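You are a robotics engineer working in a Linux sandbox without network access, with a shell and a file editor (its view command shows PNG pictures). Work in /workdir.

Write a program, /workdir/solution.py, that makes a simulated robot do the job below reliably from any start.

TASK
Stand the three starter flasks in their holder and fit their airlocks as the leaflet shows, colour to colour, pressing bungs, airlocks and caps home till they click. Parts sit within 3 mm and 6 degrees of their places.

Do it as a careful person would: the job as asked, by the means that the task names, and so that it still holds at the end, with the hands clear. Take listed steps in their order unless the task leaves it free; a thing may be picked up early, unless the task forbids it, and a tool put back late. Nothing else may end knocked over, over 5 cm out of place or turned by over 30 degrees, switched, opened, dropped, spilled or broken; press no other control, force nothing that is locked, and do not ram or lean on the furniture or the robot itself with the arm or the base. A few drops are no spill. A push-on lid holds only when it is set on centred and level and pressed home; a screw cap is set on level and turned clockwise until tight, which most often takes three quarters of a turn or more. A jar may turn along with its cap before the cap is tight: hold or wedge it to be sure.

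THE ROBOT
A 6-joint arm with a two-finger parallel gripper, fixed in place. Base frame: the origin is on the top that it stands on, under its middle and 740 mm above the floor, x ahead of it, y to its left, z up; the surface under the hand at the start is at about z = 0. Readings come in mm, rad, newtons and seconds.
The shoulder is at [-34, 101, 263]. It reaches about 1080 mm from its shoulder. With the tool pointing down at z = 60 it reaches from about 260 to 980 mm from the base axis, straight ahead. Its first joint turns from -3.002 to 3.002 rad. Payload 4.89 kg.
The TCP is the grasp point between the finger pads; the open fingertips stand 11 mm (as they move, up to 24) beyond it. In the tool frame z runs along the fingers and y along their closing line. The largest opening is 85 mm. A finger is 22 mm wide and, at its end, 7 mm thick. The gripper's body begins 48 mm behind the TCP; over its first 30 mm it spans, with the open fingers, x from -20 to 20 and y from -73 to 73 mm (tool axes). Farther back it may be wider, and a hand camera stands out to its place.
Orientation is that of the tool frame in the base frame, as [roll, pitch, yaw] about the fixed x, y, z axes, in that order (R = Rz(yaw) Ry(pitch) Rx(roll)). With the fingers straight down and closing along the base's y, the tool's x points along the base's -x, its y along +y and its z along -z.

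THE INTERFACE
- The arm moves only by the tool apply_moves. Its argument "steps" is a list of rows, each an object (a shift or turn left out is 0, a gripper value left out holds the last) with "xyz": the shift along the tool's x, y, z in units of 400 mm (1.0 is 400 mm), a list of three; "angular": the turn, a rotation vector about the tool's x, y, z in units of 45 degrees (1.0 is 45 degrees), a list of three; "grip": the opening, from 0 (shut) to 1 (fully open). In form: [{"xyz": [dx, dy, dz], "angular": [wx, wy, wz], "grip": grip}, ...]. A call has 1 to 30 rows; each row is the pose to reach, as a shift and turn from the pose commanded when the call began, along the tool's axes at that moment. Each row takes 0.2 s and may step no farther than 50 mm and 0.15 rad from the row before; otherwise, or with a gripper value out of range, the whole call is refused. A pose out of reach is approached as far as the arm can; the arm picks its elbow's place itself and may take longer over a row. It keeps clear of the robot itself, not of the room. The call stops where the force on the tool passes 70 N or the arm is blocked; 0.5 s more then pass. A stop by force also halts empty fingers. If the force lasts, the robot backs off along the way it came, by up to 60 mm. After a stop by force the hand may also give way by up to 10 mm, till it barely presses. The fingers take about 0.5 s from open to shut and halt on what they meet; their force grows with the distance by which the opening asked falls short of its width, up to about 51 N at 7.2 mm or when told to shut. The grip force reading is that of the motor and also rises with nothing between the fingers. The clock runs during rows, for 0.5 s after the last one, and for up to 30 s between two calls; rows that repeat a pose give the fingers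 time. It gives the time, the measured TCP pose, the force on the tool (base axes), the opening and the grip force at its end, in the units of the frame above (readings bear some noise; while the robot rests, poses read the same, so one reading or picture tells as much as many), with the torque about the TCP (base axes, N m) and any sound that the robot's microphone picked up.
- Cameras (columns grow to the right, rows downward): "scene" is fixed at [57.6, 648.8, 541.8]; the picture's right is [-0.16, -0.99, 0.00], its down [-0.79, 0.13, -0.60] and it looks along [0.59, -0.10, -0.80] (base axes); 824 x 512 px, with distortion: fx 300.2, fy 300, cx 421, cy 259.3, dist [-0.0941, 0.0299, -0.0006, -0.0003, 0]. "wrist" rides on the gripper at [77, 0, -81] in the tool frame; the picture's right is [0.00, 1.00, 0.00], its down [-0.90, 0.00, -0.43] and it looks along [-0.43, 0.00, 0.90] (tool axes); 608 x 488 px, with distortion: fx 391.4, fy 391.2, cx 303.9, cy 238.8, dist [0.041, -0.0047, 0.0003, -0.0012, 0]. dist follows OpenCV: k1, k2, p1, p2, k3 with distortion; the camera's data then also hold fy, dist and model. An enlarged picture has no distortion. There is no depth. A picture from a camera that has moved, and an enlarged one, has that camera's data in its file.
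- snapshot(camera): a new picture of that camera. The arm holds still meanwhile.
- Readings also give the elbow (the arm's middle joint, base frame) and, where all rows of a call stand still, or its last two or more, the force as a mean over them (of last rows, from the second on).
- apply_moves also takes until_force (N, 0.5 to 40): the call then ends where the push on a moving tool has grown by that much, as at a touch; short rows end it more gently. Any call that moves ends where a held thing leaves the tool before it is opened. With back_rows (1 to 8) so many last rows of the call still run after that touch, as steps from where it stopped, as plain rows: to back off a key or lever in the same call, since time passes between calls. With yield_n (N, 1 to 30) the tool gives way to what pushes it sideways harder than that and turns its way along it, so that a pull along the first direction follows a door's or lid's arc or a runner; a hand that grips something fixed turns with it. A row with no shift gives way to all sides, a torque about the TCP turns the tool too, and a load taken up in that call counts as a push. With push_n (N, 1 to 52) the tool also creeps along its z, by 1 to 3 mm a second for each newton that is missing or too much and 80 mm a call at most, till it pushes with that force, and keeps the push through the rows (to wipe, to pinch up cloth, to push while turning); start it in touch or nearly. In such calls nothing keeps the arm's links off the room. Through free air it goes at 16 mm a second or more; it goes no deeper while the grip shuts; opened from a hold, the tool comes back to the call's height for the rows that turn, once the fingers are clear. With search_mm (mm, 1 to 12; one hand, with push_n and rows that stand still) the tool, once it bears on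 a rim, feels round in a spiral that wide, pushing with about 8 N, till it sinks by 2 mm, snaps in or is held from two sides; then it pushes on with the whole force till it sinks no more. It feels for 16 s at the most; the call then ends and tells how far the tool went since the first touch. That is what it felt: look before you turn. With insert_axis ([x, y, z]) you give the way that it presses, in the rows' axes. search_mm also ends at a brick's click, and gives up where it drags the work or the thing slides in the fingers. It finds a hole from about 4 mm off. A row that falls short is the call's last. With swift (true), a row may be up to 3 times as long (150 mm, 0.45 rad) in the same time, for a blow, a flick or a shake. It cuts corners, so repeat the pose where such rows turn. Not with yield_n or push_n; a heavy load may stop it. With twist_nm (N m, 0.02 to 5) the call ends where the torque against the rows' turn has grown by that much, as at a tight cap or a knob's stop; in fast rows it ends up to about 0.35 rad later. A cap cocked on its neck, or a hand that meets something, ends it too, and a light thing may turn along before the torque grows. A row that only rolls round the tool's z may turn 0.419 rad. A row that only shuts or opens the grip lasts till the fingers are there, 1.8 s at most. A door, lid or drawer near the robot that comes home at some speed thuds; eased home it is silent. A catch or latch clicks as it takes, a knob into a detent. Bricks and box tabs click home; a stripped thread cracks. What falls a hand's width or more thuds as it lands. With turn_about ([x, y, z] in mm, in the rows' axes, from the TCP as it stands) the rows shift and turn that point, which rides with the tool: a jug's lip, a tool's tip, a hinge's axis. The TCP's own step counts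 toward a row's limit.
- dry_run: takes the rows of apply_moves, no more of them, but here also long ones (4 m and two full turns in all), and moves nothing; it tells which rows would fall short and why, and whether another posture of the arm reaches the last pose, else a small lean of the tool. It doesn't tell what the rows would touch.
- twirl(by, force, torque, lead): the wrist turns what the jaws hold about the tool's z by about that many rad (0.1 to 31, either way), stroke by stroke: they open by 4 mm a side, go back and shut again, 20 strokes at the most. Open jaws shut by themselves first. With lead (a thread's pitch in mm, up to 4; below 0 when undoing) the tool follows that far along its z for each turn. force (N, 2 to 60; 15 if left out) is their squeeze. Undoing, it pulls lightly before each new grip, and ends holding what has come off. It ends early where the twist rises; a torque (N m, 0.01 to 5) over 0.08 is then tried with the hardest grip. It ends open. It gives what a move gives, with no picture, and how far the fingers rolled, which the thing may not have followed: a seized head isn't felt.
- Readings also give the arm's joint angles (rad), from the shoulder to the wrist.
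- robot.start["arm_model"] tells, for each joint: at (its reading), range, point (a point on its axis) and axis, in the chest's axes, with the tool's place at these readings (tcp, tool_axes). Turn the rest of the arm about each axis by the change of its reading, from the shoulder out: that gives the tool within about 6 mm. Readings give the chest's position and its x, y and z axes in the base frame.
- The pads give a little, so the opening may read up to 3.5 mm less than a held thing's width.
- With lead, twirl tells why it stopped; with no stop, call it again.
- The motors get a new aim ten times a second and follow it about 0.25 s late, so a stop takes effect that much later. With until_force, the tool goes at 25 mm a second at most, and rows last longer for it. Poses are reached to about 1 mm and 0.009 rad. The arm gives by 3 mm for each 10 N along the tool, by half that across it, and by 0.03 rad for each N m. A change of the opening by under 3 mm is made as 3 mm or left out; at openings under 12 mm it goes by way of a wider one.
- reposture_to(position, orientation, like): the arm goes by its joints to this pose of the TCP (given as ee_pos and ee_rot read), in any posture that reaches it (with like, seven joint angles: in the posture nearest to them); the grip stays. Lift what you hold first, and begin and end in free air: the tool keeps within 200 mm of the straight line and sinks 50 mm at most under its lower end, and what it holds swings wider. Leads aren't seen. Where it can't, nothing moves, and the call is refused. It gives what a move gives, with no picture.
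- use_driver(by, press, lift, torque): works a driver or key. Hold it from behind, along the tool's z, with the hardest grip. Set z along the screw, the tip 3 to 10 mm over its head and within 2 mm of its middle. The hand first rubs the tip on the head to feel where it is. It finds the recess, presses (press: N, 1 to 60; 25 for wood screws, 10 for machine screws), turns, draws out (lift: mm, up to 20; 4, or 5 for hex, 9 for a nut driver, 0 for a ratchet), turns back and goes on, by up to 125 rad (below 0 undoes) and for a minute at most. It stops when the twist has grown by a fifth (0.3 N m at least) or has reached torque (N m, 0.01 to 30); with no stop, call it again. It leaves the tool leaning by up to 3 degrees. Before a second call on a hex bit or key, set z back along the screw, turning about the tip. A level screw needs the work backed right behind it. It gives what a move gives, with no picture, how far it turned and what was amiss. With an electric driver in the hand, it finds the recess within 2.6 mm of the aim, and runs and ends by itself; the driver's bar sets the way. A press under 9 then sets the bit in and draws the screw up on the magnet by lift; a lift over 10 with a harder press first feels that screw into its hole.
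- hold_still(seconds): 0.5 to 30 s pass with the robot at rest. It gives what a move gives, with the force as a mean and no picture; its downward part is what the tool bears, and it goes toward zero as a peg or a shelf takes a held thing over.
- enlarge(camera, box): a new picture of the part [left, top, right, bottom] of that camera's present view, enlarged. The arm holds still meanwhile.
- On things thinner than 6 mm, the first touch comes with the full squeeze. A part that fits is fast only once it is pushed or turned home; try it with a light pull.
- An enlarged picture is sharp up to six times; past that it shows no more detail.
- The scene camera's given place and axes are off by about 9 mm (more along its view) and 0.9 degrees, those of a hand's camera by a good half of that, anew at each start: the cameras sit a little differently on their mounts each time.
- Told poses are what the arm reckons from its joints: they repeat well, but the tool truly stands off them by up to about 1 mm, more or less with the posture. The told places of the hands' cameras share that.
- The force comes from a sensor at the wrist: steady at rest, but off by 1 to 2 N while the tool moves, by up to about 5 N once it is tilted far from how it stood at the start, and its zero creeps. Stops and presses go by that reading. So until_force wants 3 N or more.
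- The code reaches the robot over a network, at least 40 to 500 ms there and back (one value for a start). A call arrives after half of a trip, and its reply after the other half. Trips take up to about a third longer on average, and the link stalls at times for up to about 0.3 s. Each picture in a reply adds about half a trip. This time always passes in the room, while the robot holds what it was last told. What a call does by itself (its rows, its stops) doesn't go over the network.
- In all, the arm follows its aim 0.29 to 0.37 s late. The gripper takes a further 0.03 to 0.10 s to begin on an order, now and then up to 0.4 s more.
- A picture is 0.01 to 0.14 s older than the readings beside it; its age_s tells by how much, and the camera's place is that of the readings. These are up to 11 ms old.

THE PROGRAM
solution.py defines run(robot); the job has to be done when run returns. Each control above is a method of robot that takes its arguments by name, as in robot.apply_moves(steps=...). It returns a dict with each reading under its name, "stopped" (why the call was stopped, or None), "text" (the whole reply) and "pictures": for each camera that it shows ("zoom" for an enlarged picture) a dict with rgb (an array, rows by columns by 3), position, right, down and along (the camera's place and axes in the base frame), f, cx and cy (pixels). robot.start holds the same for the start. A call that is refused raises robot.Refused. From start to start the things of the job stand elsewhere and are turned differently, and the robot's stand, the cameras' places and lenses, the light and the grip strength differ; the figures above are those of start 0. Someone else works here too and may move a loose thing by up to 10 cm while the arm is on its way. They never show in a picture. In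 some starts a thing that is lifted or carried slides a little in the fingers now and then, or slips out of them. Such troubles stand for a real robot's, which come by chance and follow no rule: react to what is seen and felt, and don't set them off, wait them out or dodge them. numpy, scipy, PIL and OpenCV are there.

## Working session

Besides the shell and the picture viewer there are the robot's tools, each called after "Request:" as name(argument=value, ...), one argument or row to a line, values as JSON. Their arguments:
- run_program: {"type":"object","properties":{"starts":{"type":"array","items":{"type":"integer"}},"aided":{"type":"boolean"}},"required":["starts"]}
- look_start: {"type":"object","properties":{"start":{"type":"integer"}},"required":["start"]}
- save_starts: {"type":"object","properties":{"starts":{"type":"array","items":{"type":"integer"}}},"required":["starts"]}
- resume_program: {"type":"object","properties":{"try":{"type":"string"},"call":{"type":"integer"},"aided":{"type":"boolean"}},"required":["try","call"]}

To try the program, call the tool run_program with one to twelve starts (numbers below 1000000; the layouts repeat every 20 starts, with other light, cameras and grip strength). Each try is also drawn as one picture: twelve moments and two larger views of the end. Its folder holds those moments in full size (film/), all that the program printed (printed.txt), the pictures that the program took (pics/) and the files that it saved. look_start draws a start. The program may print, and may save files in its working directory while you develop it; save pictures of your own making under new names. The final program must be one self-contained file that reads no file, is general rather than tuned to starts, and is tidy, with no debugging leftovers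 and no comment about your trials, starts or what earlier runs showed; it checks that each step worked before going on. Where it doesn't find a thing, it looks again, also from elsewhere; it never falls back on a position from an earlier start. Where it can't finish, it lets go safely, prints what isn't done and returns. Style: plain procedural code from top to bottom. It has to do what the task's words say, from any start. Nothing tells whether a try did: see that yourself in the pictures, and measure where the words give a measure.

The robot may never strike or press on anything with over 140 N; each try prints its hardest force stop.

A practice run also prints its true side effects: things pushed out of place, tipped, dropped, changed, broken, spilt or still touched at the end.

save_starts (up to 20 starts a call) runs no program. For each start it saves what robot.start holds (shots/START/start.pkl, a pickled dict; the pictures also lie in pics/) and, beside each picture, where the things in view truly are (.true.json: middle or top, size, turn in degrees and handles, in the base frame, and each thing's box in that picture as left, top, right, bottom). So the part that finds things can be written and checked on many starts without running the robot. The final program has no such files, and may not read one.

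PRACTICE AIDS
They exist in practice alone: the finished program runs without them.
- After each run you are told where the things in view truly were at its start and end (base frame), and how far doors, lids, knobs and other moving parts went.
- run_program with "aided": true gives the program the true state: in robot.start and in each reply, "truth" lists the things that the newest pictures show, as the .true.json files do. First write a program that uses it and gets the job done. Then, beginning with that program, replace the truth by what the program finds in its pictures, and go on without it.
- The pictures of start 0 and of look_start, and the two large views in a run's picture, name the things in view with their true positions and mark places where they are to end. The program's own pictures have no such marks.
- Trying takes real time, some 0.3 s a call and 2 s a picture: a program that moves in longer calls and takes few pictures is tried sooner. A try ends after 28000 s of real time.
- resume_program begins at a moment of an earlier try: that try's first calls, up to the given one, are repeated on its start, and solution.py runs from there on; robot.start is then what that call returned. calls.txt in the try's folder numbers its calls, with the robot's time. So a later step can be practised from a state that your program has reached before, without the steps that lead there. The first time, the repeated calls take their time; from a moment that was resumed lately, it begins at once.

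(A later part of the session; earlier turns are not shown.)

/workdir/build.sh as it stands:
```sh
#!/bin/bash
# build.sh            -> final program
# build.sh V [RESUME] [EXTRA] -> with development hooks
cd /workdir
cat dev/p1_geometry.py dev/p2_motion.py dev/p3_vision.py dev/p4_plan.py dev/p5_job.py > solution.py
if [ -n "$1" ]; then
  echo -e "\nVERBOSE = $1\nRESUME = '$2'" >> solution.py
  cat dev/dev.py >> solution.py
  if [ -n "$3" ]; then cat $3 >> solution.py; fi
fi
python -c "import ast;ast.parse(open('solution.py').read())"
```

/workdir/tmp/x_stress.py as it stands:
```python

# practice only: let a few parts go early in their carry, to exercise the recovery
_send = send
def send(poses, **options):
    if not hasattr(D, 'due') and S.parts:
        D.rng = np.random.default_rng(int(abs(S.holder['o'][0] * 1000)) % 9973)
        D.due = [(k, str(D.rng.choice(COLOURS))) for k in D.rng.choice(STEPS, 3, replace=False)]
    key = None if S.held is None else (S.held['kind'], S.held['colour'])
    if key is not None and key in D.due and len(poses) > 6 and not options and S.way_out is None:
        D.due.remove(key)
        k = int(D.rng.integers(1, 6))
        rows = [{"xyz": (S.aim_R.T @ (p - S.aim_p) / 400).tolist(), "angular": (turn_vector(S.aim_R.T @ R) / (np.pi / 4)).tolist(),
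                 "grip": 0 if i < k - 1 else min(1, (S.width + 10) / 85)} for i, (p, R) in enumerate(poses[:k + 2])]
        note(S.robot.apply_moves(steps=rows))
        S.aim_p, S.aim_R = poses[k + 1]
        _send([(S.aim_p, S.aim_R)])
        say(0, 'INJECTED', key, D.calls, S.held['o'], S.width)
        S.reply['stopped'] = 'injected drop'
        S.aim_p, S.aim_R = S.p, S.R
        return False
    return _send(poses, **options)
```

```bash
cd /workdir; awk '/== fit yellow cap/{f=1} f{print} /== fit red cap/{if(f)exit}' runs/068_start151/full.txt | cut -c1-260 | head -90
```

```text
== fit yellow cap yellow call 346 t 556.8 cpu 58
  plan yellow cap: lean 24 lowest 1.5 cost 6+3 open 59 away [28.5 -0.  63.9]
    347 t560.8 n12  p [225.  846.8  90.3] off [-0.4 -0.   0.1] F [0.4 0.1 0.6] T [0.0, 0.03, 0.01] w 59.1  
  look 348: moved 0 [yellow cap est [194.1 847.    6. ] tilt 0.0 err [0.1 1.  0. ] true tilt 0 z [0.0, 12.0]]
    349 t562.3 n2  p [211.4 845.9  58.3] off [-0.3 -0.4  0.1] F [0.2 0.8 0.7] T [-0.09, 0.0, 0.06] w 59.1  
    350 t564.4 n2 {'until_force': 8} p [198.3 847.5  25.9] off [ 0.4  0.  -0.3] F [0.2 1.  0.8] T [-0.11, -0.02, 0.07] w 59.1  
    351 t565.5 n1  p [197.9 847.4  26.2] off [-0.  -0.1  0. ] F [0.2 0.7 0.6] T [-0.06, -0.01, 0.02] w 40.0  
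    352 t566.9 n3  p [197.5 847.3  72.4] off [-0.4 -0.2  0.2] F [ 0.2  0.7 -0.3] T [-0.07, 0.04, 0.04] w 40.0 h [193.7 847.3  46.2]  
    353 t570.1 n12  p [238.2 559.3 288.6] off [-0.4 -1.3 -0.9] F [0.  0.8 1. ] T [-0.06, -0.04, 0.06] w 40.0 h [235.6 556.5 262.4]  
  load 354: shift [-1.2 -0.   0.5] turn [-0.1  0.   0. ] [yellow cap est [234.1 558.4 269.5] tilt 4.6 err [0.1 1.4 0.5] true tilt 5 z [262.0, 277.0]] [yellow airlock est [238.7 552.5 179.6] tilt 4.6 err [-0.3  1.5  0.6] true tilt 4 z [131.0, 228.0]]
    355 t571.6 n2  p [240.3 558.6 256.6] off [-0.7 -0.3 -0.8] F [-0.4  0.4  0.8] T [-0.02, -0.09, 0.06] w 40.0 h [236.4 555.5 230.4]  
    356 t573.5 n3 {'until_force': 5} p [241.1 558.1 250.4] off [0. 0. 0.] F [0.1 0.  0.3] T [0.03, -0.01, 0.0] w 40.0 h [237.  554.9 224.2]  stopped in row 3: the force on the tool changed by as much a
    357 t575.0 n3 {'until_force': 5} p [241.5 559.6 251.8] off [0. 0. 0.] F [0.2 0.2 1.2] T [-0.01, -0.01, 0.01] w 40.0 h [237.4 556.4 225.6]  stopped in row 3: the force on the tool changed by as much a
    358 t576.5 n3 {'until_force': 5} p [239.5 558.8 252.2] off [0. 0. 0.] F [0.4 0.7 0.5] T [-0.04, 0.04, 0.03] w 40.0 h [235.4 555.6 226. ]  stopped in row 3: the force on the tool changed by as much a
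    359 t578.0 n3 {'until_force': 5} p [242.8 559.4 251.2] off [0. 0. 0.] F [0.1 0.1 1. ] T [0.05, -0.04, 0.03] w 40.0 h [238.7 556.2 225. ]  stopped in row 3: the force on the tool changed by as much a
    360 t579.5 n3 {'until_force': 5} p [240.5 559.9 252.2] off [0. 0. 0.] F [ 0.4 -0.1  0.8] T [0.03, 0.05, -0.01] w 40.0 h [236.4 556.9 226. ]  stopped in row 3: the force on the tool changed by as much a
    361 t581.1 n3 {'until_force': 5} p [238.5 558.3 251.7] off [0. 0. 0.] F [0.5 0.1 0.8] T [0.05, 0.02, 0.0] w 40.0 h [234.7 555.2 225.5]  stopped in row 3: the force on the tool changed by as much a
    362 t582.7 n3 {'until_force': 5} p [241.5 558.1 251.6] off [0. 0. 0.] F [-0.2  0.5  0.2] T [-0.01, -0.03, 0.03] w 39.6 h [237.4 554.9 225.4]  stopped in row 3: the force on the tool changed by as much a
    363 t584.2 n3 {'until_force': 5} p [240.6 556.9 250.6] off [0. 0. 0.] F [-0.4  1.  -0.3] T [-0.07, 0.0, 0.03] w 39.6 h [236.5 553.7 224.4]  stopped in row 3: the force on the tool changed by as much a
    364 t585.7 n3 {'until_force': 5} p [240.3 559.1 251.4] off [0. 0. 0.] F [0.2 0.5 0.6] T [-0.03, 0.01, 0.04] w 39.6 h [236.2 555.9 225.2]  stopped in row 3: the force on the tool changed by as much a
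    365 t587.1 n3 {'until_force': 5} p [242.3 560.3 251.9] off [0. 0. 0.] F [-0.3  0.7  1.1] T [-0.05, -0.06, 0.04] w 39.6 h [238.4 557.4 225.7]  stopped in row 3: the force on the tool changed by as much a
    366 t588.7 n3 {'until_force': 5} p [242.5 558.4 251.1] off [0. 0. 0.] F [-0.1  0.3  0.5] T [0.01, -0.05, 0.02] w 39.6 h [238.4 555.2 224.9]  stopped in row 3: the force on the tool changed by as much a
    367 t590.2 n3 {'until_force': 5} p [239.1 559.9 252.3] off [0. 0. 0.] F [0.6 0.  1.2] T [-0.03, -0.02, 0.01] w 39.6 h [235.1 556.7 226.1]  stopped in row 3: the force on the tool changed by as much a
  RECOVER yellow cap 367 [239.1 559.9 252.3] 39.6
    368 t591.5 n3  p [237.2 563.4 298.1] off [-0.2  0.3 -0.1] F [0.4 0.5 0. ] T [-0.03, 0.04, 0.03] w 39.6 h [233.1 560.2 271.9]  
== fit yellow cap yellow call 368 t 591.5 cpu 59
    369 t592.5 n1  p [239.4 562.  289.4] off [-0.1  0.4 -0.2] F [-0.1  0.4  0.8] T [0.01, -0.05, 0.04] w 39.6 h [235.3 558.8 263.2]  
  load 370: shift [-0.7  0.   0.4] turn [-0.1 -3.8  0. ] [yellow cap est [235.1 560.3 269.1] tilt 5.4 err [-0.9  1.3 -0.9] true tilt 5 z [261.0, 278.0]] [yellow airlock est [238.1 552.2 179.7] tilt 4.6 err [0.1 1.2 0.7] true tilt 4 z [131.0, 228.0]]
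    371 t594.0 n2  p [238.1 556.8 257.6] off [-0.7 -0.3 -0.8] F [0.4 0.1 1.2] T [0.05, 0.01, 0.03] w 39.6 h [234.8 553.9 231. ]  
    372 t595.9 n4 {'until_force': 5} p [240.  558.5 251.7] off [0. 0. 0.] F [0.5 0.4 0.5] T [-0.01, 0.04, 0.03] w 39.6 h [236.7 555.6 225.1]  stopped in row 4: the force on the tool changed by as much a
    373 t597.5 n3 {'until_force': 5} p [239.  558.3 251.4] off [0. 0. 0.] F [0.2 0.2 1.2] T [0.01, -0.01, 0.02] w 39.6 h [235.7 555.4 224.8]  stopped in row 3: the force on the tool changed by as much a
    374 t599.0 n3 {'until_force': 5} p [240.7 557.8 251.4] off [0. 0. 0.] F [0.1 0.3 0.9] T [0.0, -0.02, 0.0] w 39.6 h [237.4 554.9 224.8]  stopped in row 3: the force on the tool changed by as much a
    375 t600.6 n3 {'until_force': 5} p [239.  557.7 251. ] off [0. 0. 0.] F [-0.1  0.6  0.6] T [-0.05, 0.0, 0.05] w 39.6 h [235.7 554.8 224.4]  stopped in row 3: the force on the tool changed by as much a
    376 t602.1 n3 {'until_force': 5} p [240.9 558.9 251.4] off [0. 0. 0.] F [-0.3  0.6  1.7] T [-0.04, -0.05, 0.03] w 39.6 h [237.4 555.9 224.8]  stopped in row 3: the force on the tool changed by as much a
    377 t603.7 n3 {'until_force': 5} p [238.6 558.  251.4] off [0. 0. 0.] F [ 0.6 -0.1  0.8] T [0.0, 0.03, 0.01] w 39.6 h [235.3 555.  224.8]  stopped in row 3: the force on the tool changed by as much a
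    378 t605.2 n3 {'until_force': 5} p [236.9 558.1 252.4] off [0. 0. 0.] F [-0.1  0.7  1.1] T [-0.03, -0.04, 0.04] w 39.6 h [233.6 555.2 225.8]  stopped in row 3: the force on the tool changed by as much a
    379 t606.7 n3 {'until_force': 5} p [241.7 558.6 251.4] off [0. 0. 0.] F [-0.3  0.2  0.5] T [0.01, -0.05, 0.03] w 39.6 h [238.4 555.7 224.8]  stopped in row 3: the force on the tool changed by as much a
    380 t608.3 n3 {'until_force': 5} p [237.8 557.  251. ] off [0. 0. 0.] F [-0.1  0.4 -0.1] T [-0.01, -0.01, 0.01] w 39.6 h [234.5 554.1 224.4]  stopped in row 3: the force on the tool changed by as much a
    381 t609.9 n3 {'until_force': 5} p [239.6 556.7 250.7] off [0. 0. 0.] F [-0.5  1.   0.8] T [-0.01, -0.03, 0.02] w 39.6 h [236.3 553.8 224.1]  stopped in row 3: the force on the tool changed by as much a
    382 t611.4 n3 {'until_force': 5} p [239.4 559.3 251.7] off [0. 0. 0.] F [0.  0.  0.5] T [0.01, 0.01, 0.01] w 39.6 h [236.1 556.3 225.1]  stopped in row 3: the force on the tool changed by as much a
    383 t612.9 n3 {'until_force': 5} p [241.4 559.8 251.7] off [0. 0. 0.] F [-0.4  0.2  1. ] T [0.02, -0.07, 0.03] w 39.6 h [238.  557.1 225. ]  stopped in row 3: the force on the tool changed by as much a
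  RECOVER yellow cap 383 [241.4 559.8 251.7] 39.6
    384 t614.5 n3  p [239.6 563.7 297.6] off [-0.   0.6  0. ] F [ 0.  -0.1  0. ] T [0.06, 0.03, -0.01] w 39.6 h [236.1 561.  270.9]  
== fit yellow cap yellow call 384 t 614.5 cpu 59
    385 t615.5 n1  p [237.9 560.9 289.6] off [-0.3  0.  -0.5] F [0.1 0.6 0.7] T [-0.03, 0.0, 0.04] w 39.6 h [234.4 557.9 263. ]  
  load 386: shift [ 1.6  0.1 -2.9] turn [-0.  -0.4  0. ] [yellow cap est [237.  560.6 271.7] tilt 4.4 err [2.  1.6 1.7] true tilt 5 z [261.0, 279.0]] [yellow airlock est [238.5 552.6 179.8] tilt 4.6 err [-0.5  1.6  0.8] true tilt 4 z [131.0, 228.0]]
    387 t617.1 n2  p [236.6 557.3 256.3] off [-0.6  0.4  0.3] F [0.  0.4 0.9] T [0.01, -0.04, 0.04] w 39.6 h [236.  555.1 231.9]  
    388 t618.9 n4 {'until_force': 5} p [238.6 557.6 251.3] off [0. 0. 0.] F [ 0.  -0.2  0.9] T [0.02, -0.07, 0.02] w 39.6 h [237.7 555.4 226.9]  stopped in row 4: the force on the tool changed by as much a
    389 t620.4 n3 {'until_force': 5} p [236.8 558.5 252.3] off [0. 0. 0.] F [0.  0.3 1.1] T [0.01, -0.04, 0.02] w 39.6 h [235.9 556.3 227.9]  stopped in row 3: the force on the tool changed by as much a
    390 t621.9 n3 {'until_force': 5} p [238.  558.6 252.3] off [0. 0. 0.] F [0.  0.1 1.4] T [0.04, -0.04, 0.02] w 39.6 h [237.1 556.6 227.9]  stopped in row 3: the force on the tool changed by as much a
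    391 t623.5 n3 {'until_force': 5} p [237.5 557.1 251. ] off [0. 0. 0.] F [ 0.  -0.6  1.1] T [0.07, -0.08, 0.0] w 39.6 h [236.6 554.9 226.6]  stopped in row 3: the force on the tool changed by as much a
    392 t625.0 n3 {'until_force': 5} p [235.5 557.8 252. ] off [0. 0. 0.] F [0.2 0.3 0.5] T [-0.02, 0.03, 0.01] w 39.6 h [234.6 555.6 227.6]  stopped in row 3: the force on the tool changed by as much a
    393 t626.5 n3 {'until_force': 5} p [239.7 558.7 251.6] off [0. 0. 0.] F [ 0.1 -0.2  1.8] T [0.06, -0.01, -0.02] w 39.6 h [238.8 556.7 227.2]  stopped in row 3: the force on the tool changed by as much a
    394 t628.0 n3 {'until_force': 5} p [234.9 557.1 251.5] off [0. 0. 0.] F [0.1 0.3 0.3] T [0.0, -0.01, 0.02] w 39.6 h [234.3 554.9 227.1]  stopped in row 3: the force on the tool changed by as much a
    395 t629.9 n3 {'until_force': 5} p [237.6 556.3 244.3] off [0. 0. 0.] F [ 0.  -0.1  1.8] T [0.02, -0.04, 0.03] w 39.6 h [236.7 554.1 219.9]  stopped in row 3: the force on the tool changed by as much a
    396 t630.8 n1  p [237.1 555.7 244.1] off [-0.2 -0.2  2.4] F [-0.1  0.7  8.4] T [0.1, 0.01, 0.02] w 39.6 h [236.2 553.6 219.7]  
    397 t631.7 n1  p [237.3 556.  244. ] off [0.4 0.5 5.3] F [-0.2  0.5 15.7] T [0.06, -0.02, 0.01] w 39.6 h [236.4 553.9 219.6]  
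    398 t632.7 n1  p [237.8 555.6 242.9] off [1.2 0.6 7.4] F [ 0.4 -1.1 21.6] T [0.14, 0.05, 0.02] w 39.6 h [236.9 553.5 218.5] snap 
    399 t633.6 n1  p [237.5 555.5 242.9] off [-0.3 -0.1  0. ] F [-0.1  0.7  1.6] T [0.22, -0.05, 0.04] w 39.6 h [236.6 553.4 218.5]  
    400 t634.8 n1  p [237.4 555.3 242.6] off [-0.4 -0.3 -0.3] F [-0.4  0.3  0.8] T [0.03, -0.08, 0.04] w 59.1  
    401 t636.6 n5  p [259.  565.4 308.9] off [ 0.3 -0.9  0. ] F [-0.7  0.4  0. ] T [-0.02, -0.07, 0.02] w 59.1  
  done clicked [yellow cap est [235.8 554.8 223.7] tilt 4.5 err [-0.2  1.8  0.7] true tilt 4 z [216.0, 231.0]]
  plan red cap: lean -0 lowest 1.5 cost 0+2 open 59 away [-0. -0. 70.]
== fit red cap red call 402 t 636.6 cpu 60
```

```bash
cd /workdir; (python tmp/t26.py $(head -10 tmp/lay.txt) > tmp/w1.txt 2>&1 & python tmp/t26.py $(tail -10 tmp/lay.txt) > tmp/w2.txt 2>&1; wait); cat tmp/w1.txt tmp/w2.txt | cut -c1-330; ./build.sh 0 "" tmp/x_stress.py
```

```text
051_start40 20s ASIDE bai 62(58,-105:25+35+2), bfl 6, yfl 18, rfl 6, bbu 0, ybu 1, rbu 6, bai 13, yai 12, rai 18, bbe 0, ybe 1, rbe 0, bca 2, yca 6, rca 13
051_start41 22s rfl 27, yfl 10, bfl 6, rbu 0, ybu 1, bbu 0, rai 13, yai 31, bai 13, rbe 0, ybe 17, bbe 0, rca 2, yca 3, bca 2
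051_start43 22s ASIDE bai 29, bfl 19, yfl 7, rfl 6, bbu 0, ybu 1, rbu 0, bai 13, yai 37, rai 46, bbe 0, ybe 1, rbe 21, bca 18, yca 3, rca 16
051_start44 19s ASIDE yai 29, rfl 19, yfl 7, bfl 11, rbu 0, ybu 1, bbu 0, rai 13, yai 30, bai 188(58,90:25+115+48), rbe 15, ybe 1, bbe 21, rca 2, yca 3, bca 29
051_start45 18s bfl 6, yfl 11, rfl 6, bbu 6, ybu 1, rbu 0, bai 13, yai 132(44,-105:20+97+14), rai 13, bbe 0, ybe 18, rbe 18, bca 2, yca 23, rca 11
051_start46 27s ASIDE rai 55(58,-90:25+30+0), bfl 6, yfl 10, rfl 6, bbu 0, ybu 1, rbu 0, bai 45, yai 13, rai 13, bbe 0, ybe 22, rbe 0, bca 2, yca 13, rca 2
051_start48 15s bfl 12, yfl 7, rfl 6, bbu 0, ybu 12, rbu 0, bai 13, yai 25, rai 69(52,-90:0+56+13), bbe 0, ybe 1, rbe 22, bca 6, yca 3, rca 29
051_start50 16s bfl 19, yfl 10, rfl 6, bbu 13, ybu 1, rbu 0, bai 13, yai 41, ASIDE rai 98(82,-90:45+53+0), rai 13, bbe 0, ybe 1, rbe 0, bca 6, yca 3, rca 21
bell: there is no room to take it
bell: lost
051_start53 18s bfl 11, yfl 19, rfl 6, bbu 0, ybu 1, rbu 6, bai 88(58,105:25+36+27), yai 12, rai 86(38,75:8+45+33), ybe 1, rbe 18, yca 3, rca 6
051_start55 18s ASIDE yai 52(58,-90:25+27+0), bfl 11, yfl 7, rfl 6, bbu 0, ybu 6, rbu 0, bai 13, yai 12, rai 27, bbe 0, ybe 43, rbe 18, bca 6, yca 21, rca 13
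051_start58 14s bfl 21, yfl 7, rfl 6, bbu 0, ybu 1, rbu 0, bai 13, yai 1, rai 13, bbe 0, ybe 1, rbe 12, bca 2, yca 34, rca 6
051_start59 22s ASIDE yai 1, ASIDE bai 57(58,-105:25+30+2), bfl 20, yfl 7, rfl 9, bbu 6, ybu 1, rbu 6, bai 13, yai 12, rai 44, bbe 18, ybe 1, rbe 18, bca 20, yca 3, rca 2
blue flask: there is no room to take it
blue flask: lost
061_start62 18s ASIDE yai 38, ASIDE rbe 0, yfl 7, rfl 11, ybu 1, rbu 6, yai 13, rai 14, ybe 1, rbe 25, yca 15, rca 13
061_start67 19s bfl 6, yfl 10, rfl 6, bbu 0, ybu 22, rbu 13, bai 13, yai 37, rai 27, bbe 0, ybe 25, rbe 0, bca 34, yca 13, rca 40
061_start69 22s rfl 11, yfl 18, bfl 66(113,45:12+48+6), rbu 8, ybu 1, bbu 0, rai 74(52,90:0+15+59), yai 12, bai 47, rbe 25, ybe 1, bbe 10, rca 13, yca 14, bca 2
061_start71 22s ASIDE yai 30, ASIDE bai 3, bfl 10, yfl 10, rfl 6, bbu 13, ybu 1, rbu 0, bai 13, yai 12, rai 13, bbe 0, ybe 18, rbe 20, bca 2, yca 12, rca 2
061_start72 21s bfl 11, yfl 7, rfl 11, bbu 0, ybu 1, rbu 4, bai 13, yai 88(58,-120:25+30+33), rai 13, bbe 13, ybe 1, rbe 18, bca 6, yca 6, rca 25
061_start74 19s ASIDE rai 54(58,-105:25+26+2), bfl 19, yfl 7, rfl 6, bbu 6, ybu 1, rbu 6, bai 164(58,-90:25+127+13), yai 12, rai 13, bbe 0, ybe 24, rbe 18, bca 2, yca 3, rca 6
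061_start76 15s bfl 6, yfl 7, rfl 6, bbu 18, ybu 1, rbu 7, bai 36, yai 47, rai 21, bbe 0, ybe 20, rbe 15, bca 13, yca 6, rca 6
061_start77 19s bfl 19, yfl 10, rfl 6, bbu 10, ybu 1, rbu 0, bai 19, yai 128(58,-105:25+89+14), rai 54(66,-75:8+36+10), bbe 0, ybe 18, rbe 0, bca 13, yca 3, rca 11
```

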